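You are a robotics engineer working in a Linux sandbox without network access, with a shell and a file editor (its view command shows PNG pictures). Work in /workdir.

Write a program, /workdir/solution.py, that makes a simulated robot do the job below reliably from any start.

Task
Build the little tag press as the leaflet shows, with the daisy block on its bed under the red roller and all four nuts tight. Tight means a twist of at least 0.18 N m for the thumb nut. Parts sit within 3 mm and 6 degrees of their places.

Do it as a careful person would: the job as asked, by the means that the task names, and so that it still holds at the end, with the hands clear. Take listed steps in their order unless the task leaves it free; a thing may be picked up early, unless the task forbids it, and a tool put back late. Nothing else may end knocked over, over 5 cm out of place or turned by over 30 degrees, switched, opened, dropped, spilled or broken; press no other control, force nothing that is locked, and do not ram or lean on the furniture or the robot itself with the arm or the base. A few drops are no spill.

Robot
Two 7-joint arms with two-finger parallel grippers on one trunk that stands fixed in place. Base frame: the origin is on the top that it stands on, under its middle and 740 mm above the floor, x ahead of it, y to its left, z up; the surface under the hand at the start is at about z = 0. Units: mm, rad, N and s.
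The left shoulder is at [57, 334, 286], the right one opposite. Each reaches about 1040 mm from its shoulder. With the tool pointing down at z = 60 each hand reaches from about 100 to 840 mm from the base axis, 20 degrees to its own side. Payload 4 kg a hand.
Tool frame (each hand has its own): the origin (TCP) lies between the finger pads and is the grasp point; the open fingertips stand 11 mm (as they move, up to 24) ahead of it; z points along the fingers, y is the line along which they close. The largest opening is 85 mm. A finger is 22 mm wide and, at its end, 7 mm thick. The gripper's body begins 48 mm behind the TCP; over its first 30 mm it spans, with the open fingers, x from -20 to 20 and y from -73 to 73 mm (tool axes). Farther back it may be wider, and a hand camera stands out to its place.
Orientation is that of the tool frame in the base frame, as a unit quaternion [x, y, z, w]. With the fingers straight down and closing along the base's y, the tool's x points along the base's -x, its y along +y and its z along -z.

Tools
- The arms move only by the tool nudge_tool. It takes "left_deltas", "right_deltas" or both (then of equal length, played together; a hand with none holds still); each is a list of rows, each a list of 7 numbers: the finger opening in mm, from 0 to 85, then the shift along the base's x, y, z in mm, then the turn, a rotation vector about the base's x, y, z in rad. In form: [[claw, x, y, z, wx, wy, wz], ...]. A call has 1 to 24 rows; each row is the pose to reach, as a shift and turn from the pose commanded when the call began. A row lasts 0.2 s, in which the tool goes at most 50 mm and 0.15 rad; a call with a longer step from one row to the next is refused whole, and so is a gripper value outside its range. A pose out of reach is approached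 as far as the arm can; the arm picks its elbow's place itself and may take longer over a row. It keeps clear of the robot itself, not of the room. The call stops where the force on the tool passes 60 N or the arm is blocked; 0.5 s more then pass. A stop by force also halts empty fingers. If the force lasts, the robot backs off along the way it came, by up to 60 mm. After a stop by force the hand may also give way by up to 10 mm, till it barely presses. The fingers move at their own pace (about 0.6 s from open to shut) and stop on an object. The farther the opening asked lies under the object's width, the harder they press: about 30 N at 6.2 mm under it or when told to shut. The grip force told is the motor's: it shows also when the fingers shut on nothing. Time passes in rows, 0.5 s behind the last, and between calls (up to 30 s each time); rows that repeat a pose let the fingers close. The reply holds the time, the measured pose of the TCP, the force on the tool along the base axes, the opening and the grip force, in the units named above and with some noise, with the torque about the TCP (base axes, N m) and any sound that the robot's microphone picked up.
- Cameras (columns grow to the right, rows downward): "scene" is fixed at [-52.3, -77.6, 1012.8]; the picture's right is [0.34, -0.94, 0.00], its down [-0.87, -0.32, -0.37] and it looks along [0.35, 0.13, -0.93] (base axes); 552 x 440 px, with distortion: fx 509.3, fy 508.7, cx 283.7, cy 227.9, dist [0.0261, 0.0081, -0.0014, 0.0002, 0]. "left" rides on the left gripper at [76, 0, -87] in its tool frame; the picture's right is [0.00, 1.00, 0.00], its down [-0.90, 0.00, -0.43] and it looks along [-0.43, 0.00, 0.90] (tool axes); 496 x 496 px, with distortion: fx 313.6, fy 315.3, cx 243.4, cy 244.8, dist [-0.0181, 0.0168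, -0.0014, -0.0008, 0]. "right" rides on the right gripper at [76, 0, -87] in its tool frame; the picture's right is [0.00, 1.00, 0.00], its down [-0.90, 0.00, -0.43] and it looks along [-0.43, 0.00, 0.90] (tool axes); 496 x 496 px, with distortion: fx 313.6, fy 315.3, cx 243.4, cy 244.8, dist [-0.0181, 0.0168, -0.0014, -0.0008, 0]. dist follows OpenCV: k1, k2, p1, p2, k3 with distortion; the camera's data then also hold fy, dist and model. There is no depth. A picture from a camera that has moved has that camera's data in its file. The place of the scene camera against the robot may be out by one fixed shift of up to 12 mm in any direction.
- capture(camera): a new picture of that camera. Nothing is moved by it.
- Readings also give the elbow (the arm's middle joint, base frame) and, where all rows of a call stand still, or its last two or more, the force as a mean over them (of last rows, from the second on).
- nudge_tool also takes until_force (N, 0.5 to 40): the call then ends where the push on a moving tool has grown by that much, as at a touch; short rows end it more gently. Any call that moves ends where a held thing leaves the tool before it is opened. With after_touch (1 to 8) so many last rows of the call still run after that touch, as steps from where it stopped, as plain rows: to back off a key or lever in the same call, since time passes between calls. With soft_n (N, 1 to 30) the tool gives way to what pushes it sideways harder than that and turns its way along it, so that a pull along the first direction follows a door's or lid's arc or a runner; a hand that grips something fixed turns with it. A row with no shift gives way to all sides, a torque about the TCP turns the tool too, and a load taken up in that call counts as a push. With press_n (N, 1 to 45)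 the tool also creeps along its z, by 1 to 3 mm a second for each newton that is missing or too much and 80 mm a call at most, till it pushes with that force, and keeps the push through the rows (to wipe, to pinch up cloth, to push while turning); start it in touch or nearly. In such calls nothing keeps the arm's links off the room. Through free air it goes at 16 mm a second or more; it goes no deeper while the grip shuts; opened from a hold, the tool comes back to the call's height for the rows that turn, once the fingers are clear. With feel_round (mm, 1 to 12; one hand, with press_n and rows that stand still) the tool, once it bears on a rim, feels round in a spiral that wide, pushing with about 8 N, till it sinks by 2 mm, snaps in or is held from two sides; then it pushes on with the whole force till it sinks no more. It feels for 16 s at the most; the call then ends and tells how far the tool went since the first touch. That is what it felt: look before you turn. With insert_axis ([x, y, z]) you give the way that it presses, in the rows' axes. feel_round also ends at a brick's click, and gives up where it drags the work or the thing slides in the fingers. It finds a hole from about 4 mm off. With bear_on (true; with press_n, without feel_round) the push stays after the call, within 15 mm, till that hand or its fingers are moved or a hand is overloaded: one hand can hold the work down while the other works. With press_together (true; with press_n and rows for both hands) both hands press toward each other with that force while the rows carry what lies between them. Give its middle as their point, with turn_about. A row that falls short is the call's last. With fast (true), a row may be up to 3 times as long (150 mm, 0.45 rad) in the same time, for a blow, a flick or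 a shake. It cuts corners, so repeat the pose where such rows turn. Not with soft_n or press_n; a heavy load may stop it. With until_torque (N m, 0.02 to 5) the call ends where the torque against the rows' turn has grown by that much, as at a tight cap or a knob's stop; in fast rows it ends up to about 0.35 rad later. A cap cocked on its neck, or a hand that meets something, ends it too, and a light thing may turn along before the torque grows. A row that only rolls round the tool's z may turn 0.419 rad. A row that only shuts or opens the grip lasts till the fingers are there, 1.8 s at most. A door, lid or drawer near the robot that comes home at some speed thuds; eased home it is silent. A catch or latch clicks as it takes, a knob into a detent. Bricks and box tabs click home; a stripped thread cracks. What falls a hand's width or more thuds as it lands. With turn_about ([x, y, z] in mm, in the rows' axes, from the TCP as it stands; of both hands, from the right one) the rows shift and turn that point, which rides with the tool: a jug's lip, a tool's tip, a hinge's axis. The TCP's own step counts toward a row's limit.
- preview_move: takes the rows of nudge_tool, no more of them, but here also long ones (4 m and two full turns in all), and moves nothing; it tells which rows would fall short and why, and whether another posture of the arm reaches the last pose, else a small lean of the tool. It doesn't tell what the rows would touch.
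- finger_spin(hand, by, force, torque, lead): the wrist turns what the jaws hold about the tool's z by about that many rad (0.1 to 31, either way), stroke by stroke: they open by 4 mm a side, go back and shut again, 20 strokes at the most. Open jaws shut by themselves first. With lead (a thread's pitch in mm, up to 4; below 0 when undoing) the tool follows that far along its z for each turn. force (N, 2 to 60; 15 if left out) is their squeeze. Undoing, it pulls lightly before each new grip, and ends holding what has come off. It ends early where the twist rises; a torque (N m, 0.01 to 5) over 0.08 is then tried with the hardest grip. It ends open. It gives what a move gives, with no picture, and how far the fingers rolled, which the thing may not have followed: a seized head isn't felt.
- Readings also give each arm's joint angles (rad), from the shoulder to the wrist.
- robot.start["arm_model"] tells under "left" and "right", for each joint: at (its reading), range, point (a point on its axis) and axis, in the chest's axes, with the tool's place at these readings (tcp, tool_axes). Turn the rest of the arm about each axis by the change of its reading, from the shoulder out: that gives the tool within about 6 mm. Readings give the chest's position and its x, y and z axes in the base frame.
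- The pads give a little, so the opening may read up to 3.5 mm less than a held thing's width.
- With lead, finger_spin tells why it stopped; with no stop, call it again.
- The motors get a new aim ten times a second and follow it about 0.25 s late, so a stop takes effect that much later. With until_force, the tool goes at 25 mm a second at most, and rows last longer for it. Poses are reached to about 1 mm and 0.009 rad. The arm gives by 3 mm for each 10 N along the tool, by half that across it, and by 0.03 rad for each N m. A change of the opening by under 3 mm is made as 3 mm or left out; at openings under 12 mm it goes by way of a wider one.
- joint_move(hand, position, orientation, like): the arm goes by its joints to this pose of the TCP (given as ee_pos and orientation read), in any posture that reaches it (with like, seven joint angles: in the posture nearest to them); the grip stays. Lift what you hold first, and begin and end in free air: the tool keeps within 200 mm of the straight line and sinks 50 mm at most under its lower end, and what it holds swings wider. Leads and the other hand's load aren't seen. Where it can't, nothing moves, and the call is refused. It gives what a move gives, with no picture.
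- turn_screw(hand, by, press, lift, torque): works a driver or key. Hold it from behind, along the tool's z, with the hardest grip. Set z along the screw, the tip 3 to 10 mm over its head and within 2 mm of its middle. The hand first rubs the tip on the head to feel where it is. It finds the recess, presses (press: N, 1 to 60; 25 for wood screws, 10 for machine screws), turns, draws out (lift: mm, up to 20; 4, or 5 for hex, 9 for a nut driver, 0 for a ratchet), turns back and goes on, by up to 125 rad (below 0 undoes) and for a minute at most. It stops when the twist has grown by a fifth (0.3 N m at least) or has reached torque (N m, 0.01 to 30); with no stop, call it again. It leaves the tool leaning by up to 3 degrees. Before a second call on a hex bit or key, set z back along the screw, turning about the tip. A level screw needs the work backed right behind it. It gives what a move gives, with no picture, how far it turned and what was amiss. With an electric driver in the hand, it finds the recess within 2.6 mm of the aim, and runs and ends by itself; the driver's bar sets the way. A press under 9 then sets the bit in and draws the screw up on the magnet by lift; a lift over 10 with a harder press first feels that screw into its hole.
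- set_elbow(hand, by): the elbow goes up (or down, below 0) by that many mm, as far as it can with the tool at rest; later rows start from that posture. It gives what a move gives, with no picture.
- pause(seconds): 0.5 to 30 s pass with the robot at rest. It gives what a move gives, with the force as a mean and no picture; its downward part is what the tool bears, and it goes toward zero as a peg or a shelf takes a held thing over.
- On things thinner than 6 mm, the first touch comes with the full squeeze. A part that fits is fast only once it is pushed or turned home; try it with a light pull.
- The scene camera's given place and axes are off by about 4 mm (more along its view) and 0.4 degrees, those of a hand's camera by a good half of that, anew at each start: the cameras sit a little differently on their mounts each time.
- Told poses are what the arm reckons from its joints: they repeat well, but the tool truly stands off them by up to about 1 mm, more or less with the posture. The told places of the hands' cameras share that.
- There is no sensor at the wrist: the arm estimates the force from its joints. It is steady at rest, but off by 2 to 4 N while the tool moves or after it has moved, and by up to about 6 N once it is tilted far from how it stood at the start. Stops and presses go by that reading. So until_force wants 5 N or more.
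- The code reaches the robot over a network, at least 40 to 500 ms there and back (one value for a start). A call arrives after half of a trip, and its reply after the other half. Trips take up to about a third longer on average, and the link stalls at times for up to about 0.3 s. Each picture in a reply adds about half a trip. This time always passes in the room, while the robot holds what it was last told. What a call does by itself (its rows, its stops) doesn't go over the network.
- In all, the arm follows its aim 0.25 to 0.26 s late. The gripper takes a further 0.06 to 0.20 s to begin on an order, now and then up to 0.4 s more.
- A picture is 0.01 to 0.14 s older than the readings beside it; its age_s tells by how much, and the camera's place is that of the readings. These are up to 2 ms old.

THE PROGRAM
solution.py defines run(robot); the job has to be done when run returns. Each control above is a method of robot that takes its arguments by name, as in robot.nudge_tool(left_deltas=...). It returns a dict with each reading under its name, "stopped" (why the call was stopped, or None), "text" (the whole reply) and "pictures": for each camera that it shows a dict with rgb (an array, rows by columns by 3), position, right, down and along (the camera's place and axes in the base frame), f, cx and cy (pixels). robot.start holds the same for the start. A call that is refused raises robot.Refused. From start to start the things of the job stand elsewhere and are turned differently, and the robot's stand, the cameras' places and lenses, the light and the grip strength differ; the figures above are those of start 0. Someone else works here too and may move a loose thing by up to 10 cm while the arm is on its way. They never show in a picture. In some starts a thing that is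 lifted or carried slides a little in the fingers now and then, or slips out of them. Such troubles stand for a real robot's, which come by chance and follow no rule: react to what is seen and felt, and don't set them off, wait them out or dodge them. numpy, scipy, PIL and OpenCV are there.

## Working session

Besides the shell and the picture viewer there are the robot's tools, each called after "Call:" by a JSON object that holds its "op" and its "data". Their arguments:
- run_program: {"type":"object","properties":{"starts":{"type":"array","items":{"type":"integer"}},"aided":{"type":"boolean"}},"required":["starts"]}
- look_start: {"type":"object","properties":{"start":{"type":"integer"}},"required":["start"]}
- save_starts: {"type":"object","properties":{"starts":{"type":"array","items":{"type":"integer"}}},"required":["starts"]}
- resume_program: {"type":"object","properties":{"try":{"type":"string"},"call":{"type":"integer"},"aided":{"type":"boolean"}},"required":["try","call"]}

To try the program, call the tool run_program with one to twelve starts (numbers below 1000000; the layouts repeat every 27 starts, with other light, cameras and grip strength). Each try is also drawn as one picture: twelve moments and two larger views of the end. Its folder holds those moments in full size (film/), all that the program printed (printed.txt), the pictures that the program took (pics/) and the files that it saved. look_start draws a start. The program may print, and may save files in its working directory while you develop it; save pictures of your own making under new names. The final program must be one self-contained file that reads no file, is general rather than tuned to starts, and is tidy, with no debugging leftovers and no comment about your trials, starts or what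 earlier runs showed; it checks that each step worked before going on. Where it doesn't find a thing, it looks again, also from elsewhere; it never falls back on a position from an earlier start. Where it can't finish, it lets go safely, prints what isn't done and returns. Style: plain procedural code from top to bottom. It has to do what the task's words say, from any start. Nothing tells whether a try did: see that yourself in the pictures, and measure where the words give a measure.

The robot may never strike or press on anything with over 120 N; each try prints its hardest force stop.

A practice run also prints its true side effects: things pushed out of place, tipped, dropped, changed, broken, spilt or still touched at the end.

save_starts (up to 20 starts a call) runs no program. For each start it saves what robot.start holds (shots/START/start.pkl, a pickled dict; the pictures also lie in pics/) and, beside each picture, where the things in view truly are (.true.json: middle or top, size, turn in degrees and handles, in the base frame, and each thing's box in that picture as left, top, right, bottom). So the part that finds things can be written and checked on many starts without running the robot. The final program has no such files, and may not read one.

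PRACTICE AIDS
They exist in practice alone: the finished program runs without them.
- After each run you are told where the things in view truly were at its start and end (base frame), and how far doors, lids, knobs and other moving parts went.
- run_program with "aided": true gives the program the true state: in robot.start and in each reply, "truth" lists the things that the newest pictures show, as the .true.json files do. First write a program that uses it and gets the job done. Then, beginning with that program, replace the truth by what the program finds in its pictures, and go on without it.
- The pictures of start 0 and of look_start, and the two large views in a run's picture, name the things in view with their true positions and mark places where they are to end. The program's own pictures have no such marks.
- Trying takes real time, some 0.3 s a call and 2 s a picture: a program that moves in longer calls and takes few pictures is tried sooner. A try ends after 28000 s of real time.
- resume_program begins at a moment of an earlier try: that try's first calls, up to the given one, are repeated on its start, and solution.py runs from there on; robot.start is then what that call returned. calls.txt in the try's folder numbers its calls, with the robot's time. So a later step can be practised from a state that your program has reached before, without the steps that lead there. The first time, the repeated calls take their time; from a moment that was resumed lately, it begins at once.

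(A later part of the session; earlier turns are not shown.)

```bash
cd /workdir && wc -l src/*.py && ls
```

```text
    85 src/a_head.py
   145 src/b_shapes.py
   212 src/c_camera.py
   265 src/d_find.py
   130 src/e_arm.py
   187 src/f_room.py
   251 src/g_grips.py
   270 src/h_search.py
   383 src/i_work.py
    73 src/z_dev.py
  2001 total
build.py
col.pkl
col.py
d10.py
d11.py
d12.py
d13.py
d14.py
d15.py
d16.py
d2.py
d3.py
d4.py
d5.py
d6.py
d7.py
d8.py
d9.py
dims.py
ds.py
eng0.py
ex1.py
ex2.py
ex3.py
ex4.py
gm.py
kit.py
kl.py
lg.py
lib0.py
lint.py
log.txt
meas.py
ov.py
pics
pl.py
plotlay.py
runs
rv.py
shots
solution.py
src
st.py
start0
sub.py
v
vis0.py
```

```bash
cd /workdir && cat src/a_head.py src/b_shapes.py src/c_camera.py
```

```text
"""Builds the tag press step by step, as its leaflet shows.

Every part is a small solid model. The hand cameras find the parts by colour and then measure them by
fitting the models' edges to the picture: on the table, in the fingers and on the press.
Poses are 4 x 4 matrices in the base frame, in mm and rad.
"""
import contextlib
import functools
import heapq
import itertools

import cv2
import numpy as np
from scipy.ndimage import gaussian_filter, map_coordinates, maximum_filter
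from scipy.sparse import csr_matrix
from scipy.sparse.csgraph import dijkstra
from scipy.spatial import cKDTree
from scipy.spatial.transform import Rotation

PI = np.pi
BOTH = (-1, 1)
HANDS = ("left", "right")
UP = np.array([0.0, 0.0, 1.0])

state = {}


class Unfinished(Exception):
    """The job can't go on."""


class Slipped(Exception):
    """The fingers have lost their load."""


# ---------------------------------------------------------------- poses

def pose(shift=(0, 0, 0), turn=(0, 0, 0)):
    result = np.eye(4)
    result[:3, :3] = cv2.Rodrigues(np.array(turn, float))[0]
    result[:3, 3] = shift
    return result


def flat(x, y, yaw=0.0, z=0.0):
    return pose((x, y, z), (0, 0, yaw))


def inverse(frame):
    return np.linalg.inv(frame)


def apply(frame, points):
    return np.asarray(points) @ frame[:3, :3].T + frame[:3, 3]


def raised(frame, height):
    return pose((0, 0, height)) @ frame


def yaw_of(frame):
    return np.arctan2(frame[1, 0], frame[0, 0])


def turn_between(start, end):
    return Rotation.from_matrix(end[:3, :3] @ start[:3, :3].T).as_rotvec()


def distance(one, other):
    return np.linalg.norm(one[:3, 3] - other[:3, 3])


def unit(vectors):
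    return vectors / (np.linalg.norm(vectors, axis=-1, keepdims=True) + 1e-12)


def wrap(angle):
    return (angle + PI) % (2 * PI) - PI


def pointing_down(x, y, z, yaw):
    """A tool pose with the fingers straight down; the camera looks toward the direction yaw."""
    return flat(x, y, yaw, z) @ pose(turn=(0, PI, 0))


# ---------------------------------------------------------------- solid models
# A piece is (convex solids, edge samples). A solid is (planes, corners). An edge sample is a row of: point,
# tangent, the normals of the two faces that meet there, and a radius if it stands for the outline of a rod.

def lifted(points, axis, height):
    return np.insert(np.atleast_2d(points).astype(float), axis, height, axis=1)


def edge(start, end, normal, other_normal, gap, radius=0.0):
    start, end = np.ravel(start), np.ravel(end)
    count = max(1, round(np.linalg.norm(end - start) / gap))
    rest = [*unit(end - start), *normal, *other_normal, radius]
    return [[*(start + (k + 0.5) / count * (end - start)), *rest] for k in range(count)]


def prism(corners, axis, span, gap=2.0):
    corners = np.array(corners, float)
    sides = unit(np.roll(corners, -1, 0) - corners)[:, ::-1] * (1, -1)
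    sides *= np.sign(((corners - corners.mean(0)) * sides).sum(1))[:, None]
    normals, cap = lifted(sides, axis, 0), np.eye(3)[axis]
    low, high = lifted(corners, axis, min(span)), lifted(corners, axis, max(span))
    planes = np.vstack([np.c_[normals, (sides * corners).sum(1)], [*cap, max(span)], [*-cap, -min(span)]])
    samples = []
    for k in range(len(corners)):
        samples += edge(high[k - 1], high[k], normals[k - 1], cap, gap)
        samples += edge(low[k - 1], low[k], normals[k - 1], -cap, gap)
        samples += edge(low[k], high[k], normals[k], normals[k - 1], gap)
    return [(planes, np.vstack([low, high]))], samples


def box(xs, ys, zs, gap=2.0):
    return prism([(xs[0], ys[0]), (xs[1], ys[0]), (xs[1], ys[1]), (xs[0], ys[1])], 2, zs, gap)


def circle(count):
    angles = np.arange(count) * 2 * PI / count
    return np.c_[np.cos(angles), np.sin(angles)]


def ring(middle, radius, axis, height, facing=1, rim=False):
    """A circle on a face: the mouth of a hole, or the rim of a rod."""
    spokes = circle(max(12, round(3.5 * radius)))
    cap = np.eye(3)[axis] * facing
    rows = zip(lifted(middle + radius * spokes, axis, height), lifted(spokes[:, ::-1] * (-1, 1), axis, 0),
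               lifted(spokes, axis, 0))
    return [], [[*point, *tangent, *(spoke if rim else cap), *cap, 0] for point, tangent, spoke in rows]


def rod(middle, radius, axis, span, gap=2.0, rims=True):
    solids, _ = prism(middle + radius * circle(12), axis, span, 1e3)
    low, high = sorted(span)
    samples = []
    for side, height in zip(BOTH, (low, high)):
        samples += edge(lifted(middle, axis, low), lifted(middle, axis, high), [0] * 3, [0] * 3, gap, side * radius)
        samples += ring(middle, radius, axis, height, side, True)[1] if rims else []
    return solids, samples


def surface(solids, gap):
    """Points spread over the faces of these solids."""
    points = []
    for _, corners in solids:
        low, high = np.split(corners, 2)
        outline = np.vstack([np.linspace(start, end, int(np.linalg.norm(end - start) / gap) + 1, endpoint=False)
                             for start, end in zip(low, np.roll(low, -1, 0))])
        centre, rise = low.mean(0), high[0] - low[0]
        points += [outline + part * rise for part in np.linspace(0, 1, int(np.linalg.norm(rise) / gap) + 2)]
        for part in np.arange(1, 0, -gap / np.linalg.norm(outline - centre, axis=1).max())[1:]:
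            points += [centre + part * (outline - centre), centre + part * (outline - centre) + rise]
    points = np.vstack(points)
    return points[np.unique(np.round(points / (0.7 * gap)), axis=0, return_index=True)[1]]


def model(pieces, gap=6.0):
    """Joins pieces, leaving out the edges that lie inside or flush with another piece."""
    solids = [solid for piece in pieces for solid in piece[0]]
    edges = np.array([row for piece in pieces for row in piece[1]])
    points, first, second = edges[:, :3], edges[:, 6:9], edges[:, 9:12]
    cosine = (first * second).sum(1, keepdims=True)
    covered = np.zeros(len(edges), bool)
    for one, other in ((first, second), (second, first)):
        probes = points + 0.1 * one - 0.1 * (other - cosine * one)
        for planes, _ in solids:
            covered |= np.all(probes @ planes[:, :3].T < planes[:, 3] - 1e-6, axis=1) & (edges[:, 12] == 0)
    corners = np.vstack([corners for _, corners in solids])
    middle = (corners.min(0) + corners.max(0)) / 2
    return {"solids": solids, "edges": edges[~covered], "corners": corners, "middle": middle,
            "half": corners.max(0) - middle, "radius": np.linalg.norm(corners - middle, axis=1).max(),
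            "cloud": surface(solids, gap)}


def guide_block(height, web):
    """A block whose flanges slide over a side frame; web is what the axle's notch leaves of its middle."""
    pieces = [box((-5.5, 5.5), (-11, 11), web)]
    for a in BOTH:
        pieces.append(box((a * 5.5, a * 10.5), (-11, 11), (0, height)))
        pieces += [box((a * 10.5, a * 15), (b * 8.7, b * 11), (0, height)) for b in BOTH]
    return model(pieces)


def make_models():
    """Each part has its origin under its middle as it stands upright; the rollers' origin is on their axis."""
    base = [box((-99.7, 99.7), (-69.7, 69.7), (0, 16), 4)]
    frame = [box((-5.6, 5.6), (-8, 8), (0, 15))]
    bar = [box((-37, 37), (-8, 8), (0, 10))]
    bed = [box((-80, 80), (-28, 28), (0, 10), 3)]
    rubber = [rod((0, 0), 16, 0, (-37.5, 37.5)), rod((0, 0), 5, 0, (-64, 64), 3, False)]
    for a in BOTH:
        base.append(box((a * 56.4, a * 67.7), (-30.6, 30.6), (16, 52), 3))
        for b in BOTH:
            base += [box((a * 56.4, a * 67.7), (b * 30.6, b * 34), (16, 58), 3),
                     rod((a * STUD[0], b * STUD[1]), 2.9, 2, (16, 136.5), 3, False),
                     ring((a * STUD[0], b * STUD[1]), 2, 2, STUD_TOP)]
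        frame += [prism([(a * 37, 0), (a * 37, 100), (a * 12.8, 100), (a * 11.2, 97), (a * 11.2, 0)], 1, (-8, 8)),
                  prism([(a * 11.2, 0), (a * 11.2, 30), (a * 7.8, 30), (a * 5.6, 27.8), (a * 5.6, 0)], 1, (-8, 8)),
                  box((-19.5, 19.5), (a * 8, a * 14), (0, 3.5)), ring((a * STUD[0], 0), 3.65, 2, 100)]
        bar += [ring((a * STUD[0], 0), 3.8, 2, 10), ring((a * STUD[0], 0), 3.8, 2, 0, -1)]
        bed += [box((a * 25.8, a * 28.5), (-22.4, 22.4), (10, 14)), box((-25.8, 25.8), (a * 19.9, a * 22.4), (10, 14))]
        rubber.append(rod((0, 0), 14, 0, (a * 64, a * 80)))
    petal = np.array([(4, 0), (7.4, 3.5), (11.8, 3.5), (15.4, 0), (11.8, -3.5), (7.4, -3.5)])
    petals = [prism(petal @ [[c, s], [-s, c]], 2, (15, 17.5), 4) for c, s in circle(6)]
    return {
        "base": model(base, 9), "frame": model(frame), "bar": model(bar), "bed": model(bed), "rubber": model(rubber),
        "steel": model([rod((0, 0), 14.7, 0, (-36.5, 36.5)), rod((0, 0), 7.5, 0, (-40, 40)),
                        rod((0, 0), 4.8, 0, (-58, 58), 1.5)]),
        "daisy": model([box((-25, 25), (-19, 19), (0, 15))] + petals),
        "bearing": guide_block(50.5, (0, 44.5)),
        "pressure": guide_block(18.7, (4, 18.7)),
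        "nut": model([rod((0, 0), 12.85, 2, (5, 15)), rod((0, 0), 8, 2, (0, 5)),
                      ring((0, 0), 3.1, 2, 15), ring((0, 0), 3.1, 2, 0, -1)]),
        "rest": model([box((-35, 35), (-60, 60), (0, 8), 4)], 9),
        "leaflet": model([prism([(0, 2), (2.5, 0), (152.5, 261), (150, 263)], 1, (-210, 210), 8)], 16),
        "easels": model([prism([(10, 0), (150, 245), (200, 0)], 1, (-210, 210), 1e3),
                         prism([(225, 0), (255, 275), (300, 275), (460, 0)], 1, (-340, 340), 1e3)], 25),
        "stand": model([rod((0, 0), 50, 2, (0, 90), 1e3), box((-110, 80), (-28, 28), (90, 115), 1e3),
                        prism([(-25, 115), (22, 115), (-160, 800), (-207, 800)], 1, (-22, 22), 1e3),
                        *(rod((60, a * 330), 49, 2, (0, 335), 1e3) for a in BOTH)], 16),
    }


STUD = (27.0, 50.0)
STUD_TOP = 138.0
MODELS = make_models()


# ---------------------------------------------------------------- cameras and edge fitting

MOUNT = np.array([[0, -0.90264, -0.43040, 75.8], [1, 0, 0, 0], [0, -0.43040, 0.90264, -86.3], [0, 0, 0, 1]])
PAD_EDGES = [((11, 49.5, -23), (11, 49.5, 3), 12), ((11, 44.4, -23), (11, 44.4, 3), 12),
             ((9.5, 45, 10.6), (9.5, 48, 10.6), 8), ((11, 45, -25.7), (11, 48.3, -25.7), 6),
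             ((-4, 42.5, 11.05), (4, 42.5, 11.05), 10), ((-10.25, 42.5, -10), (-10.25, 42.5, 2), 10)]


def fingertip(opening):
    """How far the fingertips stand ahead of the TCP."""
    return np.interp(opening, (0, 16, 30, 45, 56, 66, 74, 85), (24, 23.8, 23, 21.3, 19.3, 17, 14.7, 11))


def finger_solids(opening):
    """The fingers as they hide things from their hand's camera, in the tool frame."""
    inner, tip = opening / 2, fingertip(opening)
    pieces = [box((-22, 22), (-40, 40), (-70, -46), 1e3)]
    for a in BOTH:
        pieces += [box((-12, 12), (a * (inner - 0.4), a * (inner + 9)), (tip - 39, tip + 0.8), 1e3),
                   box((-9, 9), (a * (inner + 7), a * (inner + 16)), (tip - 39, tip - 4), 1e3),
                   box((-20, 20), (a * (inner * 0.6), a * 75), (-70, tip - 41), 1e3)]
    return {"solids": [piece[0][0] for piece in pieces]}


def make_view(picture, camera):
    return {"rgb": picture["rgb"], "camera": camera, "focal": np.array([picture["f"], picture["fy"]]),
            "centre": np.array([picture["cx"], picture["cy"]]), "dist": np.array(picture["dist"], float),
            "image": cv2.GaussianBlur(picture["rgb"].astype(np.float32), (0, 0), 0.7), "blockers": []}


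def hand_view(picture, position, opening, mount):
    tool = np.eye(4)
    axes = np.column_stack([picture["right"], picture["down"], picture["along"]]) @ MOUNT[:3, :3].T
    tool[:3, :3], tool[:3, 3] = Rotation.from_matrix(axes).as_matrix(), position
    view = make_view(picture, tool @ mount)
    view.update(tool=tool, opening=opening, blockers=[(finger_solids(opening), tool)])
    return view


def project(view, points):
    local = (np.asarray(points) - view["camera"][:3, 3]) @ view["camera"][:3, :3]
    depth = np.maximum(local[..., 2], 1.0)
    x, y = local[..., 0] / depth, local[..., 1] / depth
    k1, k2, p1, p2 = view["dist"][:4]
    square = np.minimum(x * x + y * y, 4.0)
    gain = 1 + k1 * square + k2 * square ** 2
    bent = np.stack([x * gain + 2 * p1 * x * y + p2 * (square + 2 * x * x),
                     y * gain + 2 * p2 * x * y + p1 * (square + 2 * y * y)], -1)
    return bent * view["focal"] + view["centre"]


def on_level(view, pixels, height):
    """Where the rays through these pixels meet the level plane at that height."""
    matrix = np.array([[view["focal"][0], 0, view["centre"][0]], [0, view["focal"][1], view["centre"][1]], [0, 0, 1]])
    straight = cv2.undistortPoints(np.reshape(pixels, (-1, 1, 2)).astype(float), matrix, view["dist"])[:, 0]
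    rays = np.c_[straight, np.ones(len(straight))] @ view["camera"][:3, :3].T
    eye = view["camera"][:3, 3]
    return eye + rays * ((height - eye[2]) / np.minimum(rays[:, 2:], -0.02))


def in_picture(view, pixels, border=3):
    return np.all((pixels >= border) & (pixels < np.array(view["rgb"].shape[1::-1]) - border), axis=-1)


def sample(image, pixels):
    pixels = np.asarray(pixels, np.float32)
    return cv2.remap(image, pixels[..., 0], pixels[..., 1], cv2.INTER_CUBIC, borderMode=cv2.BORDER_REPLICATE)


def hidden(points, eye, things):
    """Which points are hidden from the eye by these (model, pose) pairs."""
    result = np.zeros(len(points), bool)
    for shape, frame in things:
        back = inverse(frame)
        local, local_eye = apply(back, points), apply(back, eye)
        for planes, _ in shape["solids"]:
            at_point = planes[:, 3:] - 0.12 - planes[:, :3] @ local.T
            at_eye = (planes[:, 3] - 0.12 - planes[:, :3] @ local_eye)[:, None]
            rate = at_point - at_eye
            along = at_point / np.where(np.abs(rate) < 1e-9, 1e-9, rate)
            result |= np.where(rate < 0, along, 0).max(0).clip(0) < np.where(rate >= 0, along, 1).min(0).clip(None, 1)
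    return result


def silhouette(view, things):
    """A mask of the pixels that these (model, pose) pairs cover."""
    mask = np.zeros(view["rgb"].shape[:2], np.uint8)
    for shape, frame in things:
        for _, corners in shape["solids"]:
            corners = apply(frame, corners)
            depth = (corners - view["camera"][:3, 3]) @ view["camera"][:3, 2] - 20
            if depth.min() < 0:
                front, back = np.nonzero(np.outer(depth > 0, depth <= 0))
                part = (depth[front] / (depth[front] - depth[back]))[:, None]
                corners = np.vstack([corners[depth > 0], corners[front] + part * (corners[back] - corners[front])])
            if len(corners):
                pixels = np.round(np.clip(project(view, corners), -9000, 9000) * 4).astype(np.int32)
                cv2.fillConvexPoly(mask, cv2.convexHull(pixels), 1, shift=2)
    return mask


def edge_points(edges, frame, eye):
    """The edge samples in the base frame, a rod's outline set to where the eye sees it."""
    points, tangents, radius = apply(frame, edges[:, :3]), edges[:, 3:6] @ frame[:3, :3].T, edges[:, 12:]
    toward = eye - points
    toward -= tangents * (toward * tangents).sum(1, keepdims=True)
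    sine = radius / np.maximum(np.linalg.norm(toward, axis=1, keepdims=True), 20)
    toward = unit(toward)
    return points + radius * (np.sqrt(1 - sine ** 2) * np.cross(tangents, toward) + sine * toward), tangents


def edge_pixels(view, points, tangents):
    """Pixels, edge normals in the picture, and pixels per mm along the edge."""
    pixels = project(view, points)
    run = project(view, points + 0.1 * tangents) - pixels
    return pixels, unit(run)[:, ::-1] * (-1, 1), np.linalg.norm(run, axis=1) * 10


def visible_edges(view, shape, frame, others=()):
    edges, eye = shape["edges"], view["camera"][:3, 3]
    points, tangents = edge_points(edges, frame, eye)
    pixels, _, stretch = edge_pixels(view, points, tangents)
    scale = view["focal"][0] / np.linalg.norm(points - eye, axis=1)
    keep = in_picture(view, pixels) & (stretch > 0.2 * scale)
    keep[keep] = ~hidden(points[keep], eye, [(shape, frame), *others, *view["blockers"]])
    return edges[keep]


def nearest_edge(view, pixels, normals, reach):
    """For each sample: how far along its normal the picture has an edge, and how strong that is."""
    steps = np.arange(-reach - 1.5, reach + 1.51, 0.5)
    line = pixels[:, None] + steps[None, :, None] * normals[:, None]
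    sideways = (normals[:, ::-1] * (-1, 1))[:, None]
    profile = sum(sample(view["image"], line + k * sideways) for k in (-1, 0, 1)) / 3
    slope = np.linalg.norm(profile[:, 2:] - profile[:, :-2], axis=2)
    before, here, after, steps = slope[:, :-2], slope[:, 1:-1], slope[:, 2:], steps[2:-2]
    peaks = (here >= before) & (here > after) & (here > 2.5)
    merit = np.where(peaks, np.sqrt(here) * np.exp(-0.5 * (steps / reach) ** 2), 0)
    best = (np.arange(len(pixels)), merit.argmax(1))
    offset = steps[best[1]] + 0.25 * (before - after)[best] / np.minimum((before - 2 * here + after)[best], -1e-6)
    return np.where(peaks[best], offset, reach), np.where(peaks[best], here[best], 0)


def crowded(pixels, normals):
    """Which samples have a second edge running so close by that the two blur into one."""
    one, other = cKDTree(pixels).query_pairs(4, output_type="ndarray").T
    apart = np.abs(((pixels[one] - pixels[other]) * normals[one]).sum(1))
    close = (np.abs((normals[one] * normals[other]).sum(1)) > 0.9) & (apart > 0.7) & (apart < 2.6)
    result = np.zeros(len(pixels), bool)
    result[one[close]] = result[other[close]] = True
    return result


def edge_errors(view, seen, things, axes, reach):
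    """For the seen edge samples: how their pixels move with the axes, their offsets, weights, and which are found."""
    eye, along = view["camera"][:3, 3], view["camera"][:3, 2]
    samples = [edge_points(edges, frame, eye) for edges, (_, frame) in zip(seen, things)]
    points, tangents = (np.vstack(column) for column in zip(*samples))
    pixels, normals, _ = edge_pixels(view, points, tangents)
    offset, strength = nearest_edge(view, pixels, normals, reach)
    trust = np.minimum(strength / 15, 1) ** 2 / (1 + (offset / (0.3 * reach)) ** 2)
    if reach <= 3:
        trust[crowded(pixels, normals)] *= 0.15
    depth = ((points - eye) @ along)[:, None]
    across = normals @ view["camera"][:3, :2].T
    slope = view["focal"][0] / depth * (across - along * ((points - eye) * across).sum(1, keepdims=True) / depth)
    rows = np.c_[slope @ axes[:3, :3], np.cross(points - axes[:3, 3], slope) @ axes[:3, :3]]
    return rows, offset, trust, (np.abs(offset) < 0.9) & (strength > 4)


def fit(views, things, spread, axes=None, others=(), reaches=(6, 4, 3, 2, 2, 1.5)):
    """Moves (model, pose) pairs as one body till their edges lie on those in the pictures.

    spread is how far they may be off along and about the axes. Returns the motion, the share of the
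    visible edge samples that were found, and the number of those samples.
    """
    axes = pose(things[0][1][:3, 3]) if axes is None else axes
    change, motion, weights = np.zeros(6), np.eye(4), 1 / np.array(spread, float) ** 2
    for step, reach in enumerate(reaches):
        moved = [(shape, motion @ frame) for shape, frame in things]
        if step in (0, 3):
            seen = [[visible_edges(view, *thing, [*moved[:k], *moved[k + 1:], *others])
                     for k, thing in enumerate(moved)] for view in views]
        errors = [edge_errors(view, edges, moved, axes, reach)
                  for view, edges in zip(views, seen) if sum(map(len, edges)) >= 12]
        if not errors:
            return motion, 0.0, 0
        rows, offset, trust, found = map(np.concatenate, zip(*errors))
        change += np.linalg.solve(rows.T @ (rows * trust[:, None]) + np.diag(weights),
                                  rows.T @ (trust * offset) - weights * change)
        motion = axes @ pose(change[:3], change[3:]) @ inverse(axes)
    return motion, float(found.mean()), len(found)


def calibrate(view):
    """The camera's true place on its hand, from where it sees the open fingers' pads, and how well they fit."""
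    rows = [row for a in BOTH for start, end, count in PAD_EDGES
            for row in edge(np.multiply(start, (1, a, 1)), np.multiply(end, (1, a, 1)), UP, UP,
                            np.linalg.norm(np.subtract(end, start)) / count)]
    pads = {"solids": [], "edges": np.array(rows)}
    view = {**view, "camera": MOUNT, "blockers": []}
    points = pads["edges"][:, :3]
    _, normals, _ = edge_pixels(view, points, pads["edges"][:, 3:6])
    across = np.arange(-4.5, 4.6, 0.4)
    shifts = np.array(list(itertools.product(across, across, np.arange(-9, 9.1, 1.0)))) @ MOUNT[:3, :3].T
    pixels = project(view, points + shifts[:, None])
    contrast = np.linalg.norm(sample(view["image"], pixels + normals) - sample(view["image"], pixels - normals), axis=2)
    rough = pose(shifts[np.sqrt(contrast).mean(1).argmax()])
    motion, share, _ = fit([view], [(pads, rough)], (5, 5, 5, 1e-4, 1e-4, 0.003), pose(), (), (2.5, 2, 2, 1.5, 1.5))
    return inverse(motion @ rough) @ MOUNT, share
```

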